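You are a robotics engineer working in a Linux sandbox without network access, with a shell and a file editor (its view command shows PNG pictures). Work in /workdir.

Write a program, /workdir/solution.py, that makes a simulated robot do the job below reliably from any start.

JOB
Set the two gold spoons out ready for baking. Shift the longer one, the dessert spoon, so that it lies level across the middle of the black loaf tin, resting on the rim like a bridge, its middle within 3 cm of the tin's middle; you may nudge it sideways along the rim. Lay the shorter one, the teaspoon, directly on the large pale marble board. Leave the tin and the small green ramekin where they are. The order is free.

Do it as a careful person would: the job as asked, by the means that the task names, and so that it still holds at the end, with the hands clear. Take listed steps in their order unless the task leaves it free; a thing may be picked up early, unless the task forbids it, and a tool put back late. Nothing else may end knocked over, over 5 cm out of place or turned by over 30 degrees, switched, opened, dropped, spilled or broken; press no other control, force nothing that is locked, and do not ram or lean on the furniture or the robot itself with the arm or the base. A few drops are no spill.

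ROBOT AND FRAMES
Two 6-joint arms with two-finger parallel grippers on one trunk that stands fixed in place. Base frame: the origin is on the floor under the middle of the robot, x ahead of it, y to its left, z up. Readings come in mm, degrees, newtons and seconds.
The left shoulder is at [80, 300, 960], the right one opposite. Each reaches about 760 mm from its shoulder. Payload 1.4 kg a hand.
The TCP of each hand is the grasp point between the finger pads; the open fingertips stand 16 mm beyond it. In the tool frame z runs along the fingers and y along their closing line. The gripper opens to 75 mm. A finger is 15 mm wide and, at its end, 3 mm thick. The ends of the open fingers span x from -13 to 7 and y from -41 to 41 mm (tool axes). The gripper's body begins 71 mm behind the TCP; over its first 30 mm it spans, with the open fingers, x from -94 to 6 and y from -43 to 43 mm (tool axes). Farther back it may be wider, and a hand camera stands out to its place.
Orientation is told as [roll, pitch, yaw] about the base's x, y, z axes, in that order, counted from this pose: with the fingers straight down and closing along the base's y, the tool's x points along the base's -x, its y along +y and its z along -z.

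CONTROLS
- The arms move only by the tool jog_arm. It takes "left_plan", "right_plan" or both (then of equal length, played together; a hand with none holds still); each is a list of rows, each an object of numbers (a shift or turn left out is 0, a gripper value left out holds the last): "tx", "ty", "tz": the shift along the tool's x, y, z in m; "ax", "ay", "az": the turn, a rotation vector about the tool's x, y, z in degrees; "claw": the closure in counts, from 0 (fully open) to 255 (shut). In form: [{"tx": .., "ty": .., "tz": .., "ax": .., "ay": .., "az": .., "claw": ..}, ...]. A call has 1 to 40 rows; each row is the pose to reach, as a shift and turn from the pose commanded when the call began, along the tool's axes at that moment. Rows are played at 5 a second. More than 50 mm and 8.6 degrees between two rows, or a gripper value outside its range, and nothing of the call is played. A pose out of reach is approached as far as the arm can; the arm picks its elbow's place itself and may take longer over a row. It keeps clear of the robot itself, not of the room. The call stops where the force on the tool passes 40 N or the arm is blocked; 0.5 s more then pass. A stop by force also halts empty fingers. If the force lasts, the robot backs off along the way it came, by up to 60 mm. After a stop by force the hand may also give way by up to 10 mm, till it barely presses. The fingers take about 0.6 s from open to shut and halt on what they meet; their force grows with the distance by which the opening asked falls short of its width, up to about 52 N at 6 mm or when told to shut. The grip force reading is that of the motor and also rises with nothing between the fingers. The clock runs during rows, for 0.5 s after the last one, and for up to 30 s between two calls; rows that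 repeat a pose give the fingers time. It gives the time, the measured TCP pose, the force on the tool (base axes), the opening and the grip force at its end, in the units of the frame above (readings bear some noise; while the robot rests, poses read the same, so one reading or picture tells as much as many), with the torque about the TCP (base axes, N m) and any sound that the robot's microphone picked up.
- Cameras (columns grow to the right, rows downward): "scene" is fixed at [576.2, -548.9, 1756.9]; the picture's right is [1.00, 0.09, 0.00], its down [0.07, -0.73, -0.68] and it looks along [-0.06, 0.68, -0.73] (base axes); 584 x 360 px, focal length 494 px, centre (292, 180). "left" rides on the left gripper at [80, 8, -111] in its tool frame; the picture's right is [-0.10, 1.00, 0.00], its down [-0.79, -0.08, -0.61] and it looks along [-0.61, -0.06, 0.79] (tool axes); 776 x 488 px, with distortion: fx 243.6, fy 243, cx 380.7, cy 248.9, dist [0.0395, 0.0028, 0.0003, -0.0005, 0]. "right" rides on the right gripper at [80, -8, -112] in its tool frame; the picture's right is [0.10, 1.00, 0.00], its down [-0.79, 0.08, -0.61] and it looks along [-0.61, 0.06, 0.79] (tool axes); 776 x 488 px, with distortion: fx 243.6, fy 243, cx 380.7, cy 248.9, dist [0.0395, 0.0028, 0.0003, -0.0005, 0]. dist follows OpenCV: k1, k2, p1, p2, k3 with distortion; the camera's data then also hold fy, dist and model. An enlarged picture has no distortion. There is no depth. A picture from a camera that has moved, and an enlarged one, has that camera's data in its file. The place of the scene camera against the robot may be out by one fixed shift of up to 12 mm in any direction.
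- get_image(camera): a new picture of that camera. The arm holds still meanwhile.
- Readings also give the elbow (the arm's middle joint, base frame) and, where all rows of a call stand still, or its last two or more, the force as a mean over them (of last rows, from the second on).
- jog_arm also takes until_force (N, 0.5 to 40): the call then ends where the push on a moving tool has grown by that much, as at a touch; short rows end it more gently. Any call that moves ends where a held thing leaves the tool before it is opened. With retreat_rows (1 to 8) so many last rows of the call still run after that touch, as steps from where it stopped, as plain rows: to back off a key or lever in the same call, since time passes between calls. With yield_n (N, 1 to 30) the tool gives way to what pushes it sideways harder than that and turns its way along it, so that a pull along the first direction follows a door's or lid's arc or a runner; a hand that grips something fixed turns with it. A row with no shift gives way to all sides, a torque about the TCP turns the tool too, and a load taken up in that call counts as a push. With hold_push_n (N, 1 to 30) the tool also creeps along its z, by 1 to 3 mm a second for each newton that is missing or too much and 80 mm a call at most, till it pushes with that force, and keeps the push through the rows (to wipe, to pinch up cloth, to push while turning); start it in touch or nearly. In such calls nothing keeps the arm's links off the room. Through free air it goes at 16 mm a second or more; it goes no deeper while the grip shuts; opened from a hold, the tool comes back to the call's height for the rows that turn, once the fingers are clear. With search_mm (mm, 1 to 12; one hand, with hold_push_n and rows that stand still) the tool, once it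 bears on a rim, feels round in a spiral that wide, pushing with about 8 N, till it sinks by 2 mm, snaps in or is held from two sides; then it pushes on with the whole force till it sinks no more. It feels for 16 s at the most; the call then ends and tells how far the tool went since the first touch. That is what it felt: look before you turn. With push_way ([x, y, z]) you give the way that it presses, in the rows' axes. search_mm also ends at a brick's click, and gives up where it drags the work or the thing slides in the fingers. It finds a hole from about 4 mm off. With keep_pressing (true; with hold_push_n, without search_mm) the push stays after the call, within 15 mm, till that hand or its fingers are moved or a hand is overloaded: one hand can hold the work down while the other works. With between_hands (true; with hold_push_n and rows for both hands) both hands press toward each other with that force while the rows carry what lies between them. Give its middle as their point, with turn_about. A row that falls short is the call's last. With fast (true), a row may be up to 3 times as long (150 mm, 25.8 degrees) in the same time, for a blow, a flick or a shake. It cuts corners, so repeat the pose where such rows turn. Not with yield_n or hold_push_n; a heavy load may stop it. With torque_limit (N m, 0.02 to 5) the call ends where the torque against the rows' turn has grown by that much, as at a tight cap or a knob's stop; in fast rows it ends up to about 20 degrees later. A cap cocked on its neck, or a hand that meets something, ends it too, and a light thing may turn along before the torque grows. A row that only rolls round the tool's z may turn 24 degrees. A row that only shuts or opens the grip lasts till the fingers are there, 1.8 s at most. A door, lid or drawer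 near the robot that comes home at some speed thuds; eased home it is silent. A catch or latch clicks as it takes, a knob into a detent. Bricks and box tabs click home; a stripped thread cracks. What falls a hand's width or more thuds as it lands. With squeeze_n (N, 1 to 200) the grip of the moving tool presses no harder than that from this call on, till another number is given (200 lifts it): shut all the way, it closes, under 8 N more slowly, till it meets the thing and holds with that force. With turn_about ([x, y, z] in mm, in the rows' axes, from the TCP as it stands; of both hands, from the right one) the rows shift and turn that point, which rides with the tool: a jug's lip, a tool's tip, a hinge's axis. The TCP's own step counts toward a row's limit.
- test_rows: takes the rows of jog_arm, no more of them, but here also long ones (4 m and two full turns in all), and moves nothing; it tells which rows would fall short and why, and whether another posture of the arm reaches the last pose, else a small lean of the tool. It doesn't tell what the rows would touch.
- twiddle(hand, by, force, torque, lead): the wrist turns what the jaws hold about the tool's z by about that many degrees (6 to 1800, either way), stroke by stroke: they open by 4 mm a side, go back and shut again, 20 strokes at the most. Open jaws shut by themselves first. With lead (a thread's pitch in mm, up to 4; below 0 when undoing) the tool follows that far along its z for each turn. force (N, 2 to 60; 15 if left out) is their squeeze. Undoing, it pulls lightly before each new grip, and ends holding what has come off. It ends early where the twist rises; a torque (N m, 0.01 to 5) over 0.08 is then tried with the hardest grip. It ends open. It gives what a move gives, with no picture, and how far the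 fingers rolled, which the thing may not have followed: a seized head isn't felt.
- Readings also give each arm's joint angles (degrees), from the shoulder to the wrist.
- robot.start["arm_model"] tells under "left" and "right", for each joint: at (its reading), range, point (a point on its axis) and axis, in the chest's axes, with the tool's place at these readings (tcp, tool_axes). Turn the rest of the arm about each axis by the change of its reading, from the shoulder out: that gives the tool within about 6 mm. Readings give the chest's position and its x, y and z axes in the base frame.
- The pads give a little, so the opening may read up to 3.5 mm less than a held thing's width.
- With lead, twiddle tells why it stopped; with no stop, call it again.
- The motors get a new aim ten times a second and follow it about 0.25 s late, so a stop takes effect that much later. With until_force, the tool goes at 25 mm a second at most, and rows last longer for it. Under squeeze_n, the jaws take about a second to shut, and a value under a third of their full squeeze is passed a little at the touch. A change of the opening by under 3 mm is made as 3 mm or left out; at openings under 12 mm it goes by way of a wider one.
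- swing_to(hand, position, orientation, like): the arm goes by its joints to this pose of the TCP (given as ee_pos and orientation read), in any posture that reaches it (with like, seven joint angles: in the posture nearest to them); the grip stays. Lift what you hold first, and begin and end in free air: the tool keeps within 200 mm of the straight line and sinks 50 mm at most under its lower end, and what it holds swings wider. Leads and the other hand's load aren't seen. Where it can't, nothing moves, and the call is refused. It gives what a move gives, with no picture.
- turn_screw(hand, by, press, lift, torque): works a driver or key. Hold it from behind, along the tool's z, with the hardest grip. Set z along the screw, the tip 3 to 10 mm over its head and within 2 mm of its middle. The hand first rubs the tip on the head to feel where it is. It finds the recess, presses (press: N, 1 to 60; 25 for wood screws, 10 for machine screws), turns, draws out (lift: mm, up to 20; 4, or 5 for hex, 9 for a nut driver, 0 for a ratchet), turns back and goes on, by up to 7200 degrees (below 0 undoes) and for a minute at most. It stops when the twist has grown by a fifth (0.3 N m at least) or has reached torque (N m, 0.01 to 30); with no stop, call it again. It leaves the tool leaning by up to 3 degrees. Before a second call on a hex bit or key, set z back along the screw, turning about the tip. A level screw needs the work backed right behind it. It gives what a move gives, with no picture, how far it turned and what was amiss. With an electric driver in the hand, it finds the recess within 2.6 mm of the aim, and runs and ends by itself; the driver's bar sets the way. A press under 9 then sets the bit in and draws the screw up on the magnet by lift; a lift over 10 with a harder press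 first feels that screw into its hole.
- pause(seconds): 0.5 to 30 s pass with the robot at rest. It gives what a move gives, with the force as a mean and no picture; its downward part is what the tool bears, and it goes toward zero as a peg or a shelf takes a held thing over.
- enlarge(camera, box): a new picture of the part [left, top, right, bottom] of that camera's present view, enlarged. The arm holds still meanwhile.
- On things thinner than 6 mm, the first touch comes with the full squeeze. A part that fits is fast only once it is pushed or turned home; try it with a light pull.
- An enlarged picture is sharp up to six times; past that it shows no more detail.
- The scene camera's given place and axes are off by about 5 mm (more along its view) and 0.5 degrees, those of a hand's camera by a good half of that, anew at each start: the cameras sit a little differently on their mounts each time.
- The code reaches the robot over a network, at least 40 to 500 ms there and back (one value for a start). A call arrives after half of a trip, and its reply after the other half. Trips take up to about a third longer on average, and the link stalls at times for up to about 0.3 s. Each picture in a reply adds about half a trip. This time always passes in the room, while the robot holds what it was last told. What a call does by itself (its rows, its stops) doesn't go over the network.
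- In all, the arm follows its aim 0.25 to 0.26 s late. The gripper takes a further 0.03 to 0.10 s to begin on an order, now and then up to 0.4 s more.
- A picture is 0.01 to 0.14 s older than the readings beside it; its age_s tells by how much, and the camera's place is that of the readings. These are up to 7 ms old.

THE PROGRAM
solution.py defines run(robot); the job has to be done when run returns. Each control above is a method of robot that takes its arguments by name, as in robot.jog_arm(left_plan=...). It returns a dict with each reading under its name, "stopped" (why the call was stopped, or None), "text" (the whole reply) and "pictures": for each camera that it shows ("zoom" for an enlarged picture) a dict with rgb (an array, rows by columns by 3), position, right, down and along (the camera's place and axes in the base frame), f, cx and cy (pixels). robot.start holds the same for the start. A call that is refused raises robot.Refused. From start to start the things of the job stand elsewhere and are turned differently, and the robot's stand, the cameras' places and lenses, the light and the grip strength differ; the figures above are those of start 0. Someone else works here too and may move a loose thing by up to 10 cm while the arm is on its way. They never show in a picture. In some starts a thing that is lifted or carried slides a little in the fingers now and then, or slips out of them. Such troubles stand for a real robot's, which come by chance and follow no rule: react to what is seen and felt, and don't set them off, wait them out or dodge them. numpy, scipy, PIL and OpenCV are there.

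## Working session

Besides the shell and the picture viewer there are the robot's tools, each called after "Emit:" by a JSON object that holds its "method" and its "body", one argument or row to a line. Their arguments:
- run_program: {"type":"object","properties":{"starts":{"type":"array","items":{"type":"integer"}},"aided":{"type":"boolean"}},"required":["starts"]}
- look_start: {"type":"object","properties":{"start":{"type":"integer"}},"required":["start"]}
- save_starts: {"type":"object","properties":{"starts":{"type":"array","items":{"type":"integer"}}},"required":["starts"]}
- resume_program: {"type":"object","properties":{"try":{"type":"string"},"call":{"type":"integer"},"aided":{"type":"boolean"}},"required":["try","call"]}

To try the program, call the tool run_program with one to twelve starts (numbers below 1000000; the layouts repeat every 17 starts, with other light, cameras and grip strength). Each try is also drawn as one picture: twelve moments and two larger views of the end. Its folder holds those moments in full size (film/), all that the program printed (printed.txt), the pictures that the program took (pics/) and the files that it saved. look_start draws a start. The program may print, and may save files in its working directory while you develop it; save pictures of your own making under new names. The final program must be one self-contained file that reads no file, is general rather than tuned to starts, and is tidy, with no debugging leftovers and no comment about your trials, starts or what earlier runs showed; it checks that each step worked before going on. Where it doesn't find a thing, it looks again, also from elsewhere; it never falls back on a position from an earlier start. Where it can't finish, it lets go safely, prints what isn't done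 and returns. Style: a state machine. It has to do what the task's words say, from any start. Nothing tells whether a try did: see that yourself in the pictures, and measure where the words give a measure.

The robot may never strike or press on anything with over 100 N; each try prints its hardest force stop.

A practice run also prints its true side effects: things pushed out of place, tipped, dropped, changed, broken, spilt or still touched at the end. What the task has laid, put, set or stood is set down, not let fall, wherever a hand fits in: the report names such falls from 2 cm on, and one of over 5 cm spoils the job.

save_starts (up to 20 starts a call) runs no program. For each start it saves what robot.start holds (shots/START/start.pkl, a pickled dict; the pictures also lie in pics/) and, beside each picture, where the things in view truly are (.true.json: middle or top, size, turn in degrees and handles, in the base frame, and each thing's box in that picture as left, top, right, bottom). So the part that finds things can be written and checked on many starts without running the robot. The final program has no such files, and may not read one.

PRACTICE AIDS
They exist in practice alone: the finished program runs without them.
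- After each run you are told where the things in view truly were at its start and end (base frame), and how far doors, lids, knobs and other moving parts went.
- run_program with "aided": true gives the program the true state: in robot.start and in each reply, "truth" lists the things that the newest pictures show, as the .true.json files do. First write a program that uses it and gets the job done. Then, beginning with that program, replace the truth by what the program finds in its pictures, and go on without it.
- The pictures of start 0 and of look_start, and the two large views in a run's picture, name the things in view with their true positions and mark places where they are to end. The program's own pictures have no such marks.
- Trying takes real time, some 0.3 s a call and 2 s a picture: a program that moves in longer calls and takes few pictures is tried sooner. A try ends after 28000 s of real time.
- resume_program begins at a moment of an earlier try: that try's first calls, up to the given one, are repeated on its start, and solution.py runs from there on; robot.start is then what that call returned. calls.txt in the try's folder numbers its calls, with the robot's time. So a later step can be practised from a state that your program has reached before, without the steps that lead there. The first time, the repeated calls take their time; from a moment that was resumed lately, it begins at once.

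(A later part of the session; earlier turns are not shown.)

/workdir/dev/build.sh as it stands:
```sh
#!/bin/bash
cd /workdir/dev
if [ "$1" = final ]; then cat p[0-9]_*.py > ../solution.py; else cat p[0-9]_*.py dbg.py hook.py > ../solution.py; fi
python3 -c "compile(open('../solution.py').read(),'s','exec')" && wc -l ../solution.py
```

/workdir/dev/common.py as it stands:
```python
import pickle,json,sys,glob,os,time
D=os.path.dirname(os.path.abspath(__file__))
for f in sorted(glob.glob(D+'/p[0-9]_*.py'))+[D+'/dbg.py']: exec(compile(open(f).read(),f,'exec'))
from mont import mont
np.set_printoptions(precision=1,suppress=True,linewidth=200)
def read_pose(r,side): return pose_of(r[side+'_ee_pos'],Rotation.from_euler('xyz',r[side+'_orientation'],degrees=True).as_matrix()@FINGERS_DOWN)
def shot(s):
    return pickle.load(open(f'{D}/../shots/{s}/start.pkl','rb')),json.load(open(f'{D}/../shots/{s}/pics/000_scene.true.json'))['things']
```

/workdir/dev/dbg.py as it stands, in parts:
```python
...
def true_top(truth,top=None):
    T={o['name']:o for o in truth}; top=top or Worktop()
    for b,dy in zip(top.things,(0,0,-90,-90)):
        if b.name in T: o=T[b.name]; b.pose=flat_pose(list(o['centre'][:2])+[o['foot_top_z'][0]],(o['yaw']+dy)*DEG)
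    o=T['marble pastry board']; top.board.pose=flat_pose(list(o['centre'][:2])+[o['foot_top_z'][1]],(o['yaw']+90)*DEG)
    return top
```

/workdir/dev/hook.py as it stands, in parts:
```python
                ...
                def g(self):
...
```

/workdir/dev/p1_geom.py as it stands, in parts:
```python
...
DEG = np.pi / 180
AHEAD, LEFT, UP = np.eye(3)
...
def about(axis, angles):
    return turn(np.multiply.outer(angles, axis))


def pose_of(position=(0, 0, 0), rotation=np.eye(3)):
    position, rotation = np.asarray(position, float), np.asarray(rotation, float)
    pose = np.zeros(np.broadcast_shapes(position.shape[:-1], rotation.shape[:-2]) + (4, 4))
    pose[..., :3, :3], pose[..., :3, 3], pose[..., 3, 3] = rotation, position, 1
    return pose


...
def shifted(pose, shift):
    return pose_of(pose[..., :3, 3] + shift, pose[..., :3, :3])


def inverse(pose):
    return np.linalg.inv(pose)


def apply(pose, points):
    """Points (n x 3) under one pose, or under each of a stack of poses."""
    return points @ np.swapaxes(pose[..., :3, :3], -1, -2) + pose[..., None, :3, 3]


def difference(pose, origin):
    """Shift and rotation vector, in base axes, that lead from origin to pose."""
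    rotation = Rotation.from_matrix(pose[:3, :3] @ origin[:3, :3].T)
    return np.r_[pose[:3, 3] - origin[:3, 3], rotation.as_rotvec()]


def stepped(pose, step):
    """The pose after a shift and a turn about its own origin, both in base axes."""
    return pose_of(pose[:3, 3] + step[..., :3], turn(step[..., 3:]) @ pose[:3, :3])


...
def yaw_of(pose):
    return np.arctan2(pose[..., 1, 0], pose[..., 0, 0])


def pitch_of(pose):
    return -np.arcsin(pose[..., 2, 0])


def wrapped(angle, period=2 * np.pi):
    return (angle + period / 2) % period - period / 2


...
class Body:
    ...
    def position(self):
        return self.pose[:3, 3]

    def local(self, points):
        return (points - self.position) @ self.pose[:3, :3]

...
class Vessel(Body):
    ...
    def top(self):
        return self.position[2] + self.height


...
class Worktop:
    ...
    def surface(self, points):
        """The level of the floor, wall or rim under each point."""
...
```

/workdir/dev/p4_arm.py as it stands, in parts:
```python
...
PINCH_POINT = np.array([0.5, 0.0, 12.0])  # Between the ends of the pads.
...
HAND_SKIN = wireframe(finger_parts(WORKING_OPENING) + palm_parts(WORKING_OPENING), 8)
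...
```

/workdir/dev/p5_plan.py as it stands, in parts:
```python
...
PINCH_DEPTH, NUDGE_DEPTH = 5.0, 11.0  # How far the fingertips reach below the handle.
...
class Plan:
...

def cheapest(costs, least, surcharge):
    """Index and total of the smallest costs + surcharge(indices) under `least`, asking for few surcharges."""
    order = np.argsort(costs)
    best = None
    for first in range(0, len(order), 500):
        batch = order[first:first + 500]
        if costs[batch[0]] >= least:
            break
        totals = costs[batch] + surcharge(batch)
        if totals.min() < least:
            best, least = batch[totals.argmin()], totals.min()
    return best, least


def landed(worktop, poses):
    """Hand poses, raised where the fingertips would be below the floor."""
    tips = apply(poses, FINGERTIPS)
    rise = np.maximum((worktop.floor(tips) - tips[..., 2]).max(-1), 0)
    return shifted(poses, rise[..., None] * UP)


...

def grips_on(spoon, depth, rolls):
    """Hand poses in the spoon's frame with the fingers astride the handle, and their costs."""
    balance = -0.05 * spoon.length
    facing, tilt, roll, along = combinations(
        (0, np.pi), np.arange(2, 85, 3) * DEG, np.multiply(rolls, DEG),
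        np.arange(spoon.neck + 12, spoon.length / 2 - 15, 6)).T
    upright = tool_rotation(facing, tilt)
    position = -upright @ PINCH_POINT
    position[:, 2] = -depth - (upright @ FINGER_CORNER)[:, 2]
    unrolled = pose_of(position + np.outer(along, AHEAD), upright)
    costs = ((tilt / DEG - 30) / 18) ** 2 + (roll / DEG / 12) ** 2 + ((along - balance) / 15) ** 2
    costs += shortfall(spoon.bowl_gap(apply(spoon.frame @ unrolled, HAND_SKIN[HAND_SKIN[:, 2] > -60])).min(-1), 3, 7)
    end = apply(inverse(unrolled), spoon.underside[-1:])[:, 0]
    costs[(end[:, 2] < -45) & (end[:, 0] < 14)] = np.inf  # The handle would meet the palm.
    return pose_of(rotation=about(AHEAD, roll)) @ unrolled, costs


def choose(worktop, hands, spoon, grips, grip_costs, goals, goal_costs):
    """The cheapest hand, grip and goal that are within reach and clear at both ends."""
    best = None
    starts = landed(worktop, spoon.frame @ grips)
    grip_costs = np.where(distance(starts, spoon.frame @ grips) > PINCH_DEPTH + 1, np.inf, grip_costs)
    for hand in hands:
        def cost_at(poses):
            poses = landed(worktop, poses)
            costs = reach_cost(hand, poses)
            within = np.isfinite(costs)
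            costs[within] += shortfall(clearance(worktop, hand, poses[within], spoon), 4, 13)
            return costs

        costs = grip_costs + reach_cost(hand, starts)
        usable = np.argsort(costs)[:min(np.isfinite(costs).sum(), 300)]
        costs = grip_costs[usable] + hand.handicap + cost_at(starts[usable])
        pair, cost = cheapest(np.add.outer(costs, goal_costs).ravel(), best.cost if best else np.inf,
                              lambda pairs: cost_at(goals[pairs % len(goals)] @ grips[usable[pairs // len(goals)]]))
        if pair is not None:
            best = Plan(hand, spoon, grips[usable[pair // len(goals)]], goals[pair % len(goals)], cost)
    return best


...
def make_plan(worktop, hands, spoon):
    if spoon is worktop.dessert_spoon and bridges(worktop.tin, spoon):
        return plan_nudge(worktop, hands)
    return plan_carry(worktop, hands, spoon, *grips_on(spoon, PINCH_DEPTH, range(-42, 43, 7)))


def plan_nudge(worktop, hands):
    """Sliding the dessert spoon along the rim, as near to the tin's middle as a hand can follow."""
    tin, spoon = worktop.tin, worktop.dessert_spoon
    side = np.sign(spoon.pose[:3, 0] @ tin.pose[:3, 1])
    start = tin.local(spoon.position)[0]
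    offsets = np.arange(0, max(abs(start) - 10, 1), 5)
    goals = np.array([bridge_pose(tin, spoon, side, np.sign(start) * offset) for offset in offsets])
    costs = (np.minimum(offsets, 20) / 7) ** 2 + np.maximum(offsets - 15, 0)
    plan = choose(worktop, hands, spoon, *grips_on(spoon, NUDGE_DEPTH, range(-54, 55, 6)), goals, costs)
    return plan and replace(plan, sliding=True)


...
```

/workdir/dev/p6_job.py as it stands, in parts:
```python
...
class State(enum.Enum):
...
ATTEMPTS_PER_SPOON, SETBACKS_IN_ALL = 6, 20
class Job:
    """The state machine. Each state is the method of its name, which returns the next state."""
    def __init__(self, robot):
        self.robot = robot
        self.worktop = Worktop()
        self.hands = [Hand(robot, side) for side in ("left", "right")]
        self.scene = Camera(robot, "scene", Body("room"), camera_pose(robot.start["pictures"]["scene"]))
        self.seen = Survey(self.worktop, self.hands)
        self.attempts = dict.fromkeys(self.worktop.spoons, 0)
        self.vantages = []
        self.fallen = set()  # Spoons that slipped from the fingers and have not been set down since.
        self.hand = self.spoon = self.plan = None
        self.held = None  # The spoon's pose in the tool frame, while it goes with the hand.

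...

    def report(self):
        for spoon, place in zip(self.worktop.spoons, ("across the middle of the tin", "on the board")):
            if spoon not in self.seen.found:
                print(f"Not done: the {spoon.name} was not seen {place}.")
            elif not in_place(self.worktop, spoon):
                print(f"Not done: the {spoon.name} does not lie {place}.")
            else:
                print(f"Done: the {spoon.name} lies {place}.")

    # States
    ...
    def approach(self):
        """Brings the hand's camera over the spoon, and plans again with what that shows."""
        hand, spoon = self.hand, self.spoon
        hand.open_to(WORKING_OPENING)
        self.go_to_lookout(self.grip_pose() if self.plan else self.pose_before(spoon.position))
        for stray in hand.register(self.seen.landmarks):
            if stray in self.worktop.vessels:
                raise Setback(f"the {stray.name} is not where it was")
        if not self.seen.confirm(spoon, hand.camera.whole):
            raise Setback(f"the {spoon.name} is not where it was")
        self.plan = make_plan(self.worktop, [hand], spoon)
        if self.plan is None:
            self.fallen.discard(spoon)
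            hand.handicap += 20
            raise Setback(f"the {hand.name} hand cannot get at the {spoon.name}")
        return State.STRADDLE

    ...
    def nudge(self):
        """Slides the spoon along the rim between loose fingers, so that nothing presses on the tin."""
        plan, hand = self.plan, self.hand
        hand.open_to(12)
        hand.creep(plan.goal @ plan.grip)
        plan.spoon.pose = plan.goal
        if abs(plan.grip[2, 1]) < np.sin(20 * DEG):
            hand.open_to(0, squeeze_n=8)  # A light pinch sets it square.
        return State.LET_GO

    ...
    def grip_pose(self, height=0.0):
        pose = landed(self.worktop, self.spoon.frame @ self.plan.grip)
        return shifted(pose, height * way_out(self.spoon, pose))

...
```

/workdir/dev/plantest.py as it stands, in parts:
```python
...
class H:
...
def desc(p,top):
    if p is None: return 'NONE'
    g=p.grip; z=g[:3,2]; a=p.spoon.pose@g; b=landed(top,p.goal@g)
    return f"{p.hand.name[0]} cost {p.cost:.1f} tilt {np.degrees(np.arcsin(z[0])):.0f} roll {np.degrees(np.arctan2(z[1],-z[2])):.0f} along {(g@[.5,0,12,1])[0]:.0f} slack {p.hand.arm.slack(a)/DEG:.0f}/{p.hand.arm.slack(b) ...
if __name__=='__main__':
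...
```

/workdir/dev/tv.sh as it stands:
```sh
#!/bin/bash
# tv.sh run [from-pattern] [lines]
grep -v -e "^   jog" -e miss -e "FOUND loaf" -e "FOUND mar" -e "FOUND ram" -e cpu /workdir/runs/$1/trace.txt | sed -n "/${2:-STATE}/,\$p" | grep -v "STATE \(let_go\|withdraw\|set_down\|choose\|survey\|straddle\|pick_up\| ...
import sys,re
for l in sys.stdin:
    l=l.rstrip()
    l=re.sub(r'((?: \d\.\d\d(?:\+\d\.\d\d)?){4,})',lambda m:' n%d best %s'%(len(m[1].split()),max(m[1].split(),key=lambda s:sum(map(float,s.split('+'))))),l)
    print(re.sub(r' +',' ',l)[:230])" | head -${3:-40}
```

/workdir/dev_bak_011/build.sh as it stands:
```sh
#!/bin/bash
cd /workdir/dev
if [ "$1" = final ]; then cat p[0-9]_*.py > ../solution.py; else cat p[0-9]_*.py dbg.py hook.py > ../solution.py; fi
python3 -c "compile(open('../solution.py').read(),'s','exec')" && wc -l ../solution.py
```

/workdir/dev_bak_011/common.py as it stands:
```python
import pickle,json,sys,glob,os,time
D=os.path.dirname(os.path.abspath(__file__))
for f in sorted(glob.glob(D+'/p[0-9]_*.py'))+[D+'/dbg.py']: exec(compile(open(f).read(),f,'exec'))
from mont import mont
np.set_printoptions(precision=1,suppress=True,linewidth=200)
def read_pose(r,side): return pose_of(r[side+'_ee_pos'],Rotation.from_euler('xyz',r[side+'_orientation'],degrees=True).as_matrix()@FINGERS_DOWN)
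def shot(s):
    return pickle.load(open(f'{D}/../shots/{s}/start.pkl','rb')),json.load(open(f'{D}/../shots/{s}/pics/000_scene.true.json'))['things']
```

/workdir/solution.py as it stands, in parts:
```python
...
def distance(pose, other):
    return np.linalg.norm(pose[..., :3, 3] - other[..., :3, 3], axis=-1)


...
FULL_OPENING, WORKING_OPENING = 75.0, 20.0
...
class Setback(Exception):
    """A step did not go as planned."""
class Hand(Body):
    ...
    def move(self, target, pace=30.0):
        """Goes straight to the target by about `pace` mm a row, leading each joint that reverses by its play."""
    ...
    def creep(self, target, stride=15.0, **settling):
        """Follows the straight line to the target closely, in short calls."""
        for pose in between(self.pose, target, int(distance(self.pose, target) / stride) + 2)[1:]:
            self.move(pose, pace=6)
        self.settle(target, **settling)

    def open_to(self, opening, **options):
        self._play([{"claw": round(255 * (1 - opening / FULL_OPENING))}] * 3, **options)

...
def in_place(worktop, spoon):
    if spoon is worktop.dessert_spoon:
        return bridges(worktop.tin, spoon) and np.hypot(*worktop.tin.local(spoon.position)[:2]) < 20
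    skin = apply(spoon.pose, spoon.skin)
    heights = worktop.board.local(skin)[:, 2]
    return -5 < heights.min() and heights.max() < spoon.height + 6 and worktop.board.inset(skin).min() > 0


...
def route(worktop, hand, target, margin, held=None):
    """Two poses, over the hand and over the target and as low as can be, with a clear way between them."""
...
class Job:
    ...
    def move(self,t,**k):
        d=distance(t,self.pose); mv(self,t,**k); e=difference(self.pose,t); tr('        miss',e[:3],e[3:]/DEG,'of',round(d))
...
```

```bash
cd /workdir/dev; cat dbg.py | head -40; cat > fall.py <<'EOF'
# offline: how often can a fallen teaspoon be reached?
from plantest import *
def landings(top,q,rng,n):
    sp=top.teaspoon; s0=sp.pose.copy(); out=[]
    while len(out)<n:
        f=rng.uniform(0.1,1); p=stepped(s0,difference(q.goal,s0)*f); xy=p[:2,3]+rng.normal(0,8,2); yaw=yaw_of(p)+rng.normal(0,14*DEG)
        # settle: lowest middle that keeps the underside over the surface
        best=None
        for pitch in np.arange(-45,46,1.0)*DEG:
            pose=pose_of([*xy,0],about(UP,yaw)@about(LEFT,pitch)); pts=apply(pose,sp.skin)
            z=(top.surface(pts)-pts[:,2]).max(); c=z+ (pose[:3,:3]@[-7,0,2])[2]
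            if best is None or c<best[0]: best=(c,shifted(pose,z*UP))
        out.append(best[1])
    return out
if __name__=='__main__':
  tot={}
  for s in map(int,sys.argv[1:]):
    st,tr=shot(s); top=true_top(tr); hands=[H(st,k) for k in('left','right')]; sp=top.teaspoon
    q=make_plan(top,hands,sp); rng=np.random.default_rng(s); print(s,desc(q,top),'goal',sp.local(q.goal[:3,3])[:2],round(wrapped(yaw_of(q.goal)-yaw_of(sp.pose))/DEG))
    s0=sp.pose
    for pose in landings(top,q,rng,8):
        sp.pose=pose; p=make_plan(top,hands,sp); loc=inverse(s0)@pose
        kind='flat' if pose[2,3]<top.board.position[2]+2 else 'level' if abs(pitch_of(pose))<5*DEG else 'in' if pitch_of(pose)<0 else 'prop'
        tot.setdefault(kind,[]).append(p is not None)
        if p is None or p.cost>25: print('   ',kind,loc[:3,3],round(yaw_of(loc)/DEG),round(pitch_of(pose)/DEG),desc(p,top))
  print({k:(sum(v),len(v)) for k,v in tot.items()})
EOF
(time python3 fall.py 0 1 2 3 4 5 6 7 8) > /tmp/f1.txt 2>&1 & (python3 fall.py 9 10 11 12 13 14 15 16 > /tmp/f2.txt 2>&1); wait; cat /tmp/f1.txt /tmp/f2.txt
```

```text
def overlay(view,bodies,others=None,scale=1):
    im=cv2.resize(view.rgb[...,::-1].copy(),None,fx=scale,fy=scale,interpolation=cv2.INTER_CUBIC)
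    for b in bodies:
        o=Outline(view,b,bodies if others is None else others,4)
        if not len(o.points): continue
        px=view.project(apply(b.pose,o.points)); good=o.agreeing()
        for p,g in zip(px,good):
            cv2.circle(im,(int((p[0]*scale-.5)*16),int((p[1]*scale-.5)*16)),14,(255,255,0) if g else (0,0,255),-1,cv2.LINE_AA,4)
    return im
def true_top(truth,top=None):
    T={o['name']:o for o in truth}; top=top or Worktop()
    for b,dy in zip(top.things,(0,0,-90,-90)):
        if b.name in T: o=T[b.name]; b.pose=flat_pose(list(o['centre'][:2])+[o['foot_top_z'][0]],(o['yaw']+dy)*DEG)
    o=T['marble pastry board']; top.board.pose=flat_pose(list(o['centre'][:2])+[o['foot_top_z'][1]],(o['yaw']+90)*DEG)
    return top
0 l cost 5.6 tilt 50 roll -7 along -2 slack 57/18 clear 14/12 goal [106.5  45. ] 0
1 l cost 1.7 tilt 32 roll 0 along -8 slack 16/33 clear 18/24 goal [119.7  30.2] -12
    level [ 46.4   6.  -35.1] 4 2 NONE
2 l cost 3.2 tilt 50 roll 0 along -2 slack 61/19 clear 17/12 goal [119.7  30.2] -12
    level [36.5  6.3 -0.1] -38 -1 NONE
    in [36.1 17.6  1.9] -9 -41 NONE
    prop [51.8 17.5 -8.6] -7 29 l cost 25.3 tilt 71 roll -14 along 22 slack 21/17 clear 5/19
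    prop [50.4 15.3 -5.5] 1 33 l cost 26.7 tilt 74 roll -7 along 28 slack 18/17 clear 7/15
    prop [ 50.1  28.8 -15.1] -28 23 NONE
3 r cost 5.5 tilt -56 roll 14 along -2 slack 16/61 clear 10/13 goal [125.  -41.2] 0
4 l cost 1.7 tilt 32 roll 0 along -8 slack 17/40 clear 18/24 goal [119.6  30. ] -12
    in [34.2 19.9 -3.1] -2 -35 NONE
5 l cost 3.2 tilt 47 roll 0 along -1 slack 58/15 clear 18/15 goal [119.3  29.7] -12
6 l cost 1.8 tilt 32 roll 0 along -8 slack 16/40 clear 19/24 goal [118.5  29.9] -12
7 l cost 2.7 tilt 47 roll 0 along -1 slack 35/16 clear 18/15 goal [119.6  30.5] -12
    level [ 36.7  13.7 -32.6] 14 -4 NONE
8 l cost 7.0 tilt 50 roll -14 along -2 slack 52/14 clear 12/13 goal [107.4  53.7] 0
    in [31.3 18.2 -3.1] -1 -35 NONE
    prop [47.8 12.7 -5.5] -4 33 l cost 43.1 tilt 74 roll -42 along 40 slack 12/45 clear 5/13
    flat [102.7  36.7 -42. ] 5 0 NONE
    flat [ 83.6  30.1 -42. ] -31 0 NONE
{'prop': (37, 38), 'level': (6, 9), 'in': (11, 14), 'flat': (9, 11)}

real	1m30.896s
user	1m22.948s
sys	0m6.455s
9 l cost 2.3 tilt 44 roll 0 along -2 slack 45/21 clear 19/16 goal [121.7  29.2] -12
10 l cost 10.2 tilt 53 roll 0 along -2 slack 57/14 clear 16/4 goal [105.1  53.1] 0
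    flat [ 96.7  43.6 -42. ] 4 0 NONE
    prop [ 58.5  36.6 -14.7] 12 24 l cost 26.0 tilt 68 roll -28 along 10 slack 16/46 clear 12/7
    prop [48.6 19.  -5.5] -11 33 NONE
    prop [ 66.3  25.2 -15.8] -16 23 NONE
    prop [45.7 23.4 -5.5] 14 33 l cost 37.4 tilt 74 roll -35 along 28 slack 13/18 clear 4/8
    prop [47.4 20.6 -9.7] -26 24 NONE
11 l cost 4.8 tilt 50 roll -7 along -2 slack 57/17 clear 14/11 goal [108.6  37.7] -12
12 l cost 1.7 tilt 29 roll 0 along -7 slack 25/34 clear 19/24 goal [119.4  30.1] -12
    level [39.2 15.8  0. ] -23 -1 NONE
13 l cost 5.2 tilt 50 roll -7 along -2 slack 58/17 clear 15/12 goal [107.4  45.7] 0
    flat [106.   60.8 -42. ] 22 0 NONE
14 l cost 2.7 tilt 47 roll 0 along -1 slack 49/18 clear 18/15 goal [121.7  28.4] -12
15 l cost 2.1 tilt 29 roll -7 along -7 slack 19/31 clear 17/23 goal [119.4  29.7] -12
    in [39.2  2.8 -3.1] -27 -35 NONE
    level [33.8 13.9 -0.1] -15 -2 NONE
16 r cost 5.6 tilt -56 roll 14 along -2 slack 16/44 clear 10/13 goal [123.6 -33.1] 12
{'prop': (27, 30), 'in': (9, 10), 'flat': (11, 13), 'level': (9, 11)}
```

```bash
cd /workdir/dev; cp -r /workdir/dev /workdir/dev_bak_016; python3 - <<'EOF'
import re
s=open('p5_plan.py').read()
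s=s.replace('''def grips_on(spoon, depth, rolls):
    """Hand poses in the spoon's frame with the fingers astride the handle, and their costs."""
''','''def skewed(grips, angle):
    """The grips, turned about the upright through the pinch."""
    pinch = apply(grips, PINCH_POINT[None])[..., 0, :]
    return pose_of(pinch, about(UP, angle)) @ pose_of(-pinch) @ grips


def squared(grips):
    """What becomes of the grips when the shutting pads turn the handle square to them."""
    return skewed(grips, np.arctan(grips[..., 0, 1] / grips[..., 1, 1]))


def grips_on(spoon, depth, rolls, skews):
    """Hand poses in the spoon's frame with the fingers astride the handle, and their costs."""
''')
s=s.replace('''    return pose_of(rotation=about(AHEAD, roll)) @ unrolled, costs
''','''    grips, costs = (pose_of(rotation=about(AHEAD, roll)) @ unrolled)[np.isfinite(costs)], costs[np.isfinite(costs)]
    return (np.concatenate([skewed(grips, skew * DEG) for skew in skews]),
            np.concatenate([costs + abs(skew) / 2 for skew in skews]))
''')
s=s.replace('''        usable = np.argsort(costs)[:min(np.isfinite(costs).sum(), 300)]
        costs = grip_costs[usable] + hand.handicap + cost_at(starts[usable])
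        pair, cost = cheapest(np.add.outer(costs, goal_costs).ravel(), best.cost if best else np.inf,
                              lambda pairs: cost_at(goals[pairs % len(goals)] @ grips[usable[pairs // len(goals)]]))
''','''        usable = lowest(costs, 2500)
        costs[usable] = grip_costs[usable] + hand.handicap + cost_at(starts[usable])
        usable = usable[lowest(costs[usable], 200)]
        holds = squared(grips[usable])
        pair, cost = cheapest(np.add.outer(costs[usable], goal_costs).ravel(), best.cost if best else np.inf,
                              lambda pairs: cost_at(goals[pairs % len(goals)] @ holds[pairs // len(goals)]))
''')
s=s.replace('''def cheapest(costs, least, surcharge):''','''def lowest(costs, count):
    """Indices of the lowest finite costs."""
    return np.argsort(costs)[:min(np.isfinite(costs).sum(), count)]


def cheapest(costs, least, surcharge):''')
s=s.replace("*grips_on(spoon, PINCH_DEPTH, range(-42, 43, 7)))","*grips_on(spoon, PINCH_DEPTH, range(-42, 43, 7), range(-24, 25, 12)))")
s=s.replace("*grips_on(spoon, NUDGE_DEPTH, range(-54, 55, 6))","*grips_on(spoon, NUDGE_DEPTH, range(-54, 55, 6), [0])")
open('p5_plan.py','w').write(s)
s=open('plantest.py').read()
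s=s.replace("g=p.grip; z=g[:3,2]; a=p.spoon.pose@g;","g=squared(p.grip); z=g[:3,2]; a=landed(top,p.spoon.pose@p.grip);").replace(" along {(g@"," skew {-np.degrees(np.arctan(p.grip[0,1]/p.grip[1,1])):.0f} along {(g@")
open('plantest.py','w').write(s)
EOF
python3 -c "
from common import *
print(HAND_SKIN.shape)"
(time python3 fall.py 0 1 2 3 4 5 6 7 8) > /tmp/f1.txt 2>&1 & (python3 fall.py 9 10 11 12 13 14 15 16 > /tmp/f2.txt 2>&1); wait; cat /tmp/f1.txt /tmp/f2.txt
```

```text
(506, 3)
0 l cost 5.6 tilt 50 roll -7 skew -0 along -2 slack 57/18 clear 14/12 goal [106.5  45. ] 0
1 l cost 1.7 tilt 32 roll 0 skew -0 along -8 slack 16/33 clear 18/24 goal [119.7  30.2] -12
2 l cost 3.2 tilt 50 roll 0 skew -0 along -2 slack 61/19 clear 17/12 goal [119.7  30.2] -12
    prop [51.8 17.5 -8.6] -7 29 l cost 25.3 tilt 71 roll -14 skew -0 along 22 slack 21/17 clear 5/19
    prop [50.4 15.3 -5.5] 1 33 l cost 26.7 tilt 74 roll -7 skew -0 along 28 slack 18/17 clear 7/15
    prop [ 50.1  28.8 -15.1] -28 23 l cost 26.5 tilt 71 roll -35 skew -0 along 22 slack 17/15 clear 5/11
3 r cost 5.5 tilt -56 roll 14 skew -0 along -2 slack 16/61 clear 10/13 goal [125.  -41.2] 0
4 l cost 1.7 tilt 32 roll 0 skew -0 along -8 slack 17/40 clear 18/24 goal [119.6  30. ] -12
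5 l cost 3.2 tilt 47 roll 0 skew -0 along -1 slack 58/15 clear 18/15 goal [119.3  29.7] -12
6 l cost 1.8 tilt 32 roll 0 skew -0 along -8 slack 16/40 clear 19/24 goal [118.5  29.9] -12
7 l cost 2.7 tilt 47 roll 0 skew -0 along -1 slack 35/16 clear 18/15 goal [119.6  30.5] -12
8 l cost 7.0 tilt 50 roll -14 skew -0 along -2 slack 52/14 clear 12/13 goal [107.4  53.7] 0
    prop [47.8 12.7 -5.5] -4 33 l cost 43.1 tilt 74 roll -42 skew -0 along 40 slack 12/45 clear 5/13
    flat [ 83.6  30.1 -42. ] -31 0 NONE
{'prop': (38, 38), 'level': (9, 9), 'in': (14, 14), 'flat': (10, 11)}

real	3m5.469s
user	2m44.256s
sys	0m18.289s
9 l cost 2.3 tilt 44 roll 0 skew -0 along -2 slack 45/21 clear 19/16 goal [121.7  29.2] -12
10 l cost 10.2 tilt 53 roll 0 skew -0 along -2 slack 57/14 clear 16/4 goal [105.1  53.1] 0
    flat [ 96.7  43.6 -42. ] 4 0 NONE
    prop [ 58.5  36.6 -14.7] 12 24 l cost 26.0 tilt 68 roll -28 skew -0 along 10 slack 16/46 clear 12/7
    prop [48.6 19.  -5.5] -11 33 NONE
    prop [ 66.3  25.2 -15.8] -16 23 l cost 36.3 tilt 71 roll -14 skew 12 along 10 slack 15/51 clear 5/6
    prop [45.7 23.4 -5.5] 14 33 l cost 37.4 tilt 74 roll -35 skew -0 along 28 slack 13/18 clear 4/8
    prop [47.4 20.6 -9.7] -26 24 NONE
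11 l cost 4.8 tilt 50 roll -7 skew -0 along -2 slack 57/17 clear 14/11 goal [108.6  37.7] -12
12 l cost 1.7 tilt 29 roll 0 skew -0 along -7 slack 25/34 clear 19/24 goal [119.4  30.1] -12
13 l cost 5.2 tilt 50 roll -7 skew -0 along -2 slack 58/17 clear 15/12 goal [107.4  45.7] 0
14 l cost 2.7 tilt 47 roll 0 skew -0 along -1 slack 49/18 clear 18/15 goal [121.7  28.4] -12
15 l cost 2.1 tilt 29 roll -7 skew -0 along -7 slack 19/31 clear 17/23 goal [119.4  29.7] -12
16 r cost 5.6 tilt -56 roll 14 skew -0 along -2 slack 16/44 clear 10/13 goal [123.6 -33.1] 12
{'prop': (28, 30), 'in': (10, 10), 'flat': (12, 13), 'level': (11, 11)}
```

```bash
cd /workdir/dev; python3 - <<'EOF'
s=open('p6_job.py').read()
s=s.replace('''        self.hand = self.spoon = self.plan = None
''','''        self.approved = {}  # Spoons that two views showed in place, and how the scene camera alone saw them.
        self.hand = self.spoon = self.plan = None
''')
s=s.replace('''    def report(self):
        for spoon, place in zip(self.worktop.spoons, ("across the middle of the tin", "on the board")):
            if spoon not in self.seen.found:
                print(f"Not done: the {spoon.name} was not seen {place}.")
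            elif not in_place(self.worktop, spoon):
                print(f"Not done: the {spoon.name} does not lie {place}.")
            else:
                print(f"Done: the {spoon.name} lies {place}.")
''','''    def done_with(self, spoon):
        if spoon not in self.seen.found or spoon in self.fallen:
            return False
        return in_place(self.worktop, spoon) or (
            spoon in self.approved and distance(spoon.pose, self.approved[spoon]) < 5)

    def report(self):
        for spoon, place in zip(self.worktop.spoons, ("across the middle of the tin", "on the board")):
            if self.done_with(spoon):
                print(f"Done: the {spoon.name} lies {place}.")
            elif spoon in self.seen.found:
                print(f"Not done: the {spoon.name} has not been laid {place}.")
            else:
                print(f"Not done: the {spoon.name} was not found.")
''')
s=s.replace('''            if spoon in self.seen.found and self.attempts[spoon] < ATTEMPTS_PER_SPOON \\
                    and (spoon in self.fallen or not in_place(self.worktop, spoon)):
''','''            if spoon in self.seen.found and self.attempts[spoon] < ATTEMPTS_PER_SPOON and not self.done_with(spoon):
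''')
s=s.replace('''        hand, spoon = self.hand, self.spoon
        hand.open_to(WORKING_OPENING)
''','''        hand, spoon, from_afar = self.hand, self.spoon, self.spoon.pose
        hand.open_to(WORKING_OPENING)
''')
s=s.replace('''        if self.plan is None:
            self.fallen.discard(spoon)
            hand.handicap += 20
''','''        if in_place(self.worktop, spoon) and (spoon not in self.fallen or self.plan is None):
            self.fallen.discard(spoon)
            self.approved[spoon] = from_afar
            return State.WITHDRAW
        if self.plan is None:
            hand.handicap += 20
''')
s=s.replace('''        plan, hand = self.plan, self.hand
        hand.open_to(0, squeeze_n=20)
        if not hand.holds:
            raise Setback(f"the fingers missed the {plan.spoon.name}")
        self.held = inverse(hand.pose) @ plan.spoon.pose
        return State.CARRY
''','''        """Pinches the handle. Where it lies on a floor, the fingertips bear lightly on that."""
        hand, spoon = self.hand, self.spoon
        if distance(self.grip_pose(), spoon.frame @ self.plan.grip) > PINCH_DEPTH / 2:
            hand.move(shifted(self.grip_pose(), -3 * UP))
        hand.open_to(0, squeeze_n=20)
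        if not hand.holds:
            raise Setback(f"the fingers missed the {spoon.name}")
        self.plan.grip = squared(self.plan.grip)
        self.held = inverse(spoon.frame @ squared(inverse(spoon.frame) @ hand.pose)) @ spoon.pose
        spoon.pose = hand.pose @ self.held
        return State.CARRY
''')
open('p6_job.py','w').write(s)
EOF
cat > drop.py <<'EOF'

# practice only: let the teaspoon go once on its way, to exercise the recovery
_init=Job.__init__
def __init__(self,robot):
    _init(self,robot); self.attempts[self.worktop.dessert_spoon]=99; self.dropped=False
Job.__init__=__init__
_carry=Job.carry
def carry(self):
    if self.dropped: return _carry(self)
    self.dropped=True; plan,hand=self.plan,self.hand
    rng=np.random.default_rng(int(abs(sum(self.robot.start['pictures']['scene']['position']))*10))
    up,over=route(self.worktop,hand,landed(self.worktop,plan.goal@plan.grip),9,plan.spoon)
    hand.creep(up,tolerance=2); d=rng.uniform(DMIN,DMAX); f=min(d/distance(up,over),1); tr('DROP at',d)
    hand.creep(stepped(up,difference(over,up)*f),stride=30,tolerance=3)
    hand.open_to(25); hand.open_to(0); raise Setback('test drop')
Job.carry=carry
DMIN,DMAX=75,120
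EOF
./build.sh; cat drop.py >> ../solution.py
```

```text
1533 ../solution.py
```

Emit:
{"method": "run_program", "body": {
  "starts": [34,28,35,37]
}}

```text
start 34: the program ran to its end; ended at 124 s after 87 calls; force stops 0; side effects: teaspoon was let fall 5 cm into its place; picture: runs/017_start34/film.png
truly, at the start (base frame, mm): dessert spoon middle [579.0, -22.0, 999.0], turned 89.0 degrees; loaf tin middle [580.0, 63.0, 961.0], turned 89.0 degrees; teaspoon middle [595.0, 263.0, 972.0], turned 89.0 degrees; marble pastry board middle [672.0, 141.0, 918.0], turned 2.0 degrees; ramekin middle [595.0, 263.0, 947.0], turned -1.0 degrees
truly, at the end (base frame, mm): dessert spoon middle [579.0, -22.0, 999.0], turned 89.0 degrees; loaf tin middle [580.0, 63.0, 961.0], turned 89.0 degrees; teaspoon middle [680.0, 299.0, 929.0], turned -106.0 degrees; marble pastry board middle [672.0, 141.0, 918.0], turned 2.0 degrees; ramekin middle [595.0, 263.0, 947.0], turned -1.0 degrees
truly, parts that move: radio volume knob turns from 0 (shut) to 210 (open) degrees: 0 at the start, 0 to 0 on the way, 0 at the end; radio tuning knob turns from 0 (shut) to 240 (open) degrees: 0 at the start, 0 to 0 on the way, 0 at the end
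CARRY: test drop
CARRY: there is no clear way
Not done: the dessert spoon has not been laid across the middle of the tin.
Done: the teaspoon lies on the board.

start 28: the program ran to its end; ended at 165 s after 109 calls; force stops 0; side effects: none; picture: runs/017_start28/film.png
truly, at the start (base frame, mm): dessert spoon middle [607.0, -39.0, 999.0], turned 94.0 degrees; loaf tin middle [600.0, 45.0, 961.0], turned 94.0 degrees; teaspoon middle [595.0, 246.0, 972.0], turned 94.0 degrees; marble pastry board middle [684.0, 132.0, 918.0], turned 7.0 degrees; ramekin middle [595.0, 246.0, 947.0], turned 4.0 degrees
truly, at the end (base frame, mm): dessert spoon middle [607.0, -39.0, 999.0], turned 94.0 degrees; loaf tin middle [600.0, 45.0, 961.0], turned 94.0 degrees; teaspoon middle [709.0, 291.0, 929.0], turned -96.0 degrees; marble pastry board middle [684.0, 132.0, 918.0], turned 7.0 degrees; ramekin middle [595.0, 246.0, 947.0], turned 4.0 degrees
truly, parts that move: radio volume knob turns from 0 (shut) to 210 (open) degrees: 0 at the start, 0 to 0 on the way, 0 at the end; radio tuning knob turns from 0 (shut) to 240 (open) degrees: 0 at the start, 0 to 0 on the way, 0 at the end
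CARRY: test drop
Not done: the dessert spoon has not been laid across the middle of the tin.
Done: the teaspoon lies on the board.

start 35: the program ran to its end; ended at 137 s after 84 calls; force stops 0; side effects: none; picture: runs/017_start35/film.png
truly, at the start (base frame, mm): dessert spoon middle [604.0, -178.0, 999.0], turned 121.0 degrees; loaf tin middle [560.0, -106.0, 961.0], turned 121.0 degrees; teaspoon middle [466.0, 71.0, 972.0], turned 121.0 degrees; marble pastry board middle [596.0, 9.0, 918.0], turned 34.0 degrees; ramekin middle [466.0, 71.0, 947.0], turned 31.0 degrees; radio volume knob middle [700.0, 314.0, 1042.0], turned to 0.0 degrees (shut 0.0, open 210.0); radio middle [756.0, 291.0, 972.0], turned -27.0 degrees; radio cord middle [767.0, 370.0, 964.0]; dishwasher door middle [505.0, -82.0, 524.0], turned to 0.0 degrees (shut 0.0, open 88.0); radio plug middle [766.0, 398.0, 1110.0], turned -45.0 degrees; radio tuning knob middle [807.0, 259.0, 1042.0], turned to 0.0 degrees (shut 0.0, open 240.0)
truly, at the end (base frame, mm): dessert spoon middle [604.0, -178.0, 999.0], turned 121.0 degrees; loaf tin middle [560.0, -106.0, 961.0], turned 121.0 degrees; teaspoon middle [553.0, 158.0, 929.0], turned 104.0 degrees; marble pastry board middle [596.0, 9.0, 918.0], turned 34.0 degrees; ramekin middle [466.0, 71.0, 947.0], turned 31.0 degrees; radio volume knob middle [700.0, 314.0, 1042.0], turned to 0.0 degrees (shut 0.0, open 210.0); radio middle [756.0, 291.0, 972.0], turned -27.0 degrees; radio cord middle [767.0, 370.0, 964.0]; dishwasher door middle [505.0, -82.0, 524.0], turned to 0.0 degrees (shut 0.0, open 88.0); radio plug middle [766.0, 398.0, 1110.0], turned -45.0 degrees
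truly, parts that move: radio volume knob turns from 0 (shut) to 210 (open) degrees: 0 at the start, 0 to 0 on the way, 0 at the end; dishwasher door turns from 0 (shut) to 88 (open) degrees: 0 at the start, 0 to 0 on the way, 0 at the end; radio tuning knob turns from 0 (shut) to 240 (open) degrees: 0 at the start, 0 to 0 on the way, 0 at the end
CARRY: test drop
Not done: the dessert spoon has not been laid across the middle of the tin.
Done: the teaspoon lies on the board.

start 37: the program ran to its end; ended at 119 s after 82 calls; force stops 0; side effects: teaspoon was dropped, not set down; teaspoon was let fall 6 cm into its place; picture: runs/017_start37/film.png
truly, at the start (base frame, mm): dessert spoon middle [578.0, -72.0, 999.0], turned -60.0 degrees; loaf tin middle [621.0, -145.0, 961.0], turned -60.0 degrees; teaspoon middle [713.0, -323.0, 972.0], turned -60.0 degrees; marble pastry board middle [583.0, -260.0, 918.0], turned -147.0 degrees; dishwasher door middle [505.0, -365.0, 524.0], turned to 0.0 degrees (shut 0.0, open 88.0); ramekin middle [713.0, -323.0, 947.0], turned -150.0 degrees
truly, at the end (base frame, mm): dessert spoon middle [578.0, -72.0, 999.0], turned -60.0 degrees; loaf tin middle [621.0, -145.0, 961.0], turned -60.0 degrees; teaspoon middle [585.0, -352.0, 929.0], turned -58.0 degrees; marble pastry board middle [583.0, -260.0, 918.0], turned -147.0 degrees; dishwasher door middle [505.0, -365.0, 524.0], turned to 0.0 degrees (shut 0.0, open 88.0); ramekin middle [713.0, -323.0, 947.0], turned -150.0 degrees
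truly, parts that move: dishwasher door turns from 0 (shut) to 88 (open) degrees: 0 at the start, 0 to 0 on the way, 0 at the end; radio tuning knob turns from 0 (shut) to 240 (open) degrees: 0 at the start, 0 to 0 on the way, 0 at the end; radio volume knob turns from 0 (shut) to 210 (open) degrees: 0 at the start, 0 to 0 on the way, 0 at the end
CARRY: test drop
Not done: the dessert spoon has not been laid across the middle of the tin.
Done: the teaspoon lies on the board.
```

```bash
cd /workdir/dev; for r in 34 37 28 35; do echo == $r; ./tv.sh 017_start$r "test drop" 24; done
```

```text
== 34
== 37
== 28
== 35
```

```bash
cd /workdir/dev; for r in 34 37 28 35; do echo == $r; ./tv.sh 017_start$r "DROP" 24; done
```

```text
== 34
DROP at 100.41641486666227
 SEARCH 5 scene loa 0.82 | ram 0.89 | des 0.39 0.92 | tea n74 best 0.62
 FOUND dessert spoon [ 571.2 -30.4 1004.8] yaw -0.7 pitch -0.0 roll 0
 FOUND teaspoon [678.1 293.1 940. ] yaw -16.3 pitch 1.6 roll -180
 plan teaspoon left cost 8.6 tilt 50 roll -14 along -7 goal [707.5 293.2 934.8] -4 0 margin 45
STATE approach call 49
 REG 6 err [-7.5 -4.2 7.9] [ 2.1 -1.6 -4.7] 0.87/107 0.95/120 0.85/27 0.68/41
 CONFIRM 7 True tea 0.55+0.40 0.75+0.73 teaspoon [673. 294.2 940. ] yaw -16.1 pitch 1.6 roll -180
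 plan teaspoon left cost 10.3 tilt 50 roll -14 along -2 goal [695.3 300.8 934.8] -4 0 margin 37
 LOOK 8 err [-8.2 -1.2 5.2] [ 2. -2.4 -4.6] grip off [-1.3 8. 22.3] [ 0.1 -0.6 0.4] 0.17/30 0.92/93 0.00/0 0.47/60 teaspoon [673.2 294.5 940. ] yaw -16.3 pitch 1.5 roll 180
 LOOK 9 err [-8.9 -1.8 7.5] [ 2. -2.5 -4.9] grip off [-0.7 -1.3 9. ] [-0.1 -0. -0. ] 0.75/32 0.98/105 0.00/0 0.53/49 teaspoon [673.6 295.1 940. ] yaw -16.6 pitch 1.5 roll 180
 SETBACK there is no clear way
 SEARCH 10 scene loa 0.82 | ram 0.88 | des 0.39 0.91 | tea 0.54 0.72
 FOUND dessert spoon [ 571.2 -30.4 1004.8] yaw -0.7 pitch -0.0 roll 0
 FOUND teaspoon [671.7 293.1 940. ] yaw -15.5 pitch 1.6 roll -180
== 37
DROP at 101.62964291048984
 SEARCH 5 scene loa 0.95 | ram 0.85 | des 0.42 0.92 | tea 0.93
 FOUND dessert spoon [574.7 -65.2 993.4] yaw -149.8 pitch -0.0 roll -0
 FOUND teaspoon [ 607.9 -332.9 923.4] yaw -148.0 pitch 0.0 roll 0
 plan teaspoon right cost 2.5 tilt -35 roll 0 along -2 goal [ 581.2 -343.2 923.4] -148 0 margin 50
STATE approach call 43
 REG 6 err [-6.5 2.2 -5.9] [ 2.4 1.5 -1. ] 0.99/136 0.99/67 0.83/30 1.00/48
 CONFIRM 7 True tea 0.93+0.83 teaspoon [ 607.9 -332.9 923.4] yaw -148.0 pitch 0.0 roll 0
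 plan teaspoon right cost 2.5 tilt -38 roll 0 along -8 goal [ 581.2 -343.2 923.4] -148 0 margin 50
 LOOK 8 err [-7. 4.3 -5.9] [ 1.4 2.5 -1.1] grip off [-0.4 -3.9 23.4] [-0. -1.6 0.2] 0.85/71 0.95/58 0.76/29 0.94/70 teaspoon [ 607.4 -333.2 923.3] yaw -148.2 pitch -0.0 roll -0
 LOOK 9 err [-7.9 6.6 -5.3] [ 1.4 2.8 -0.9] grip off [-0.7 -0.6 7.7] [-0.1 0.2 0.1] 0.86/74 0.92/38 1.00/10 0.91/65 teaspoon [ 607.1 -332.7 923.2] yaw -148.1 pitch -0.2 roll 0
 LOOK 10 err [-7.9 6.4 -5.2] [ 2. 2.2 -0.9] grip off [-1.8 -0.1 6.5] [ 0.2 0.6 -0. ] 0.95/102 0.98/61 0.87/31 0.96/46 teaspoon [ 606.3 -333.8 976.5] yaw -148.1 pitch 0.7 roll 0
 LOOK 11 err [-7.9 6.4 -5.4] [ 1.8 2.4 -1. ] grip off [-1.8 -0.1 7. ] [ 0.2 0.9 -0.1] 0.64/80 1.00/27 1.00/9 1.00/47 teaspoon [ 579.4 -345. 933.7] yaw -147.9 pitch -1.1 roll 0
 SEARCH 12 scene loa 0.95 | ram 0.85 | des 0.35 0.92 | tea 0.93
 FOUND dessert spoon [574.9 -65.2 993.5] yaw -149.9 pitch 0.0 roll -0
 FOUND teaspoon [ 581.8 -344.9 923.5] yaw -147.7 pitch 0.0 roll 0
== 28
DROP at 96.99186641051101
 SEARCH 5 scene loa 0.77 | ram 0.82 | des 0.90 | tea n42 best 0.77
 FOUND dessert spoon [606.2 -27. 987.8] yaw 3.6 pitch -0.0 roll -0
 FOUND teaspoon [687.6 304.8 928.4] yaw -24.3 pitch -9.0 roll 174
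 plan teaspoon left cost 7.0 tilt 41 roll -7 along -7 goal [709.2 292.5 917.8] -12 -9 margin 42
STATE approach call 49
 REG 6 err [-0.9 8.7 -8.5] [ 0.5 -0. -0.5] 0.84/97 0.91/118 0.88/34 0.02/50
 CONFIRM 7 True tea n20 best 0.88+0.59 teaspoon [682.4 317. 921.8] yaw -5.3 pitch 1.4 roll 173
 plan teaspoon left cost 6.7 tilt 50 roll -7 along -7 goal [708.2 300.4 917.8] -5 0 margin 40
 LOOK 8 err [ -0.9 10.6 -12. ] [0.8 0.5 0.3] grip off [ 1.6 5.4 26. ] [0.3 0.3 0.7] 0.60/25 0.91/117 0.00/0 0.54/63 teaspoon [682. 316.4 921.8] yaw -5.1 pitch 1.3 roll 173
 LOOK 9 err [ 0.3 11.1 -9.6] [ 0.1 -0. 0.4] grip off [1.2 0.4 6.8] [-0.9 -0.8 -0.1] 0.50/6 0.93/94 0.00/0 0.43/53 teaspoon [682.2 316.5 921.8] yaw -5.2 pitch 1.3 roll 173
 LOOK 10 err [ 0.1 10.8 -10.7] [ 0.6 -0.3 0.5] grip off [0.6 0. 5. ] [ 1.2 -2.6 -0.2] 0.31/29 0.89/98 0.00/0 0.42/43 teaspoon [684.3 316.5 938.1] yaw -5.1 pitch 3.0 roll 174
 LOOK 11 err [ 0.3 11.1 -10.2] [ 0.7 -0.2 0.4] grip off [-0.4 1.3 4.9] [ 0.4 -2.8 -0.5] 0.61/18 0.84/98 0.00/0 0.54/41 teaspoon [708.5 301.1 937.5] yaw -5.0 pitch 2.9 roll 174
 SEARCH 12 scene loa 0.75 | ram 0.82 | des 0.90 | tea n24 best 0.86
 FOUND dessert spoon [606.2 -27.2 988. ] yaw 3.6 pitch -0.0 roll -0
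 FOUND teaspoon [707. 284.4 931.5] yaw 3.1 pitch 6.8 roll 128
 plan teaspoon left cost 15.4 tilt 56 roll -11 along -2 goal [732.1 303.1 918. ] -21 0 margin 27
STATE approach call 93
 REG 13 err [-0.9 10. -9.9] [0.6 0.4 0.2] 0.87/82 0.91/117 0.93/14 0.00/30
 CONFIRM 14 True tea n20 best 0.89+0.74 teaspoon [707.4 302.3 921.3] yaw -6.1 pitch 1.6 roll 173
 plan teaspoon left cost 6.8 tilt 53 roll 0 along 4 goal [708.2 300.2 918. ] -6 0 margin 39
 SEARCH 15 scene loa 0.76 | ram 0.81 | des 0.90 | tea n24 best 0.90
 FOUND dessert spoon [606.2 -27.2 988. ] yaw 3.6 pitch -0.0 roll -0
 FOUND teaspoon [706.8 290.2 928.2] yaw -8.0 pitch 0.4 roll 172
== 35
DROP at 76.1097485299916
 SEARCH 5 scene loa 0.96 | ram 0.89 | des 0.95 | tea n26 best 0.87
 FOUND dessert spoon [ 604.4 -176.7 995.4] yaw 30.8 pitch 0.0 roll 0
 FOUND teaspoon [522.1 123.3 951.3] yaw 38.4 pitch 23.1 roll -16
 plan teaspoon left cost 4.4 tilt 32 roll -14 along -8 goal [590.8 106.8 925.4] 38 0 margin 50
STATE approach call 46
 REG 6 err [-2.4 2.2 8.6] [-0.9 -2.9 2. ] 0.74/76 0.92/107 0.77/13 0.88/43
 CONFIRM 7 True tea n20 best 0.83+0.81 teaspoon [522.2 122.9 951.6] yaw 38.6 pitch 23.2 roll -13
 plan teaspoon left cost 5.1 tilt 41 roll -14 along -1 goal [555. 159.9 925.4] 15 0 margin 42
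 LOOK 8 err [0.1 0.7 5.9] [-0.4 -4.1 2. ] grip off [ 1.8 3.7 16.5] [-0.1 -1.3 0.2] 0.47/51 0.94/153 0.00/0 0.83/60 teaspoon [523. 122.8 951.6] yaw 38.5 pitch 23.3 roll -13
 LOOK 9 err [0.6 1.7 5. ] [-0.8 -4.4 1.9] grip off [ 2.1 0.1 -1.9] [-0.5 -0. -0.2] 0.62/55 0.90/193 0.00/0 0.61/54 teaspoon [523.3 123.3 951.6] yaw 38.2 pitch 23.3 roll -13
 LOOK 10 err [0.7 1.2 5.7] [-0.8 -4.1 1.9] grip off [-3.5 -0.6 -1.4] [ 0.1 -0.3 0.3] 0.45/60 0.90/198 0.00/0 0.65/37 teaspoon [524. 124.5 963.5] yaw 38.1 pitch 24.3 roll -13
 LOOK 11 err [ 0.7 -0. 6.8] [-1.3 -3.8 2.3] grip off [-4. -0.2 -1.2] [-0. -0.6 0.5] 0.17/24 0.91/118 0.50/2 0.64/39 teaspoon [558.3 161.1 966.1] yaw 14.6 pitch 1.1 roll -13
 SEARCH 12 scene loa 0.96 | ram 0.90 | des 0.95 | tea 0.86
 FOUND dessert spoon [ 604.4 -176.7 995.5] yaw 30.8 pitch 0.0 roll 0
 FOUND teaspoon [553.2 159.7 925.5] yaw 14.4 pitch -0.0 roll -0
```

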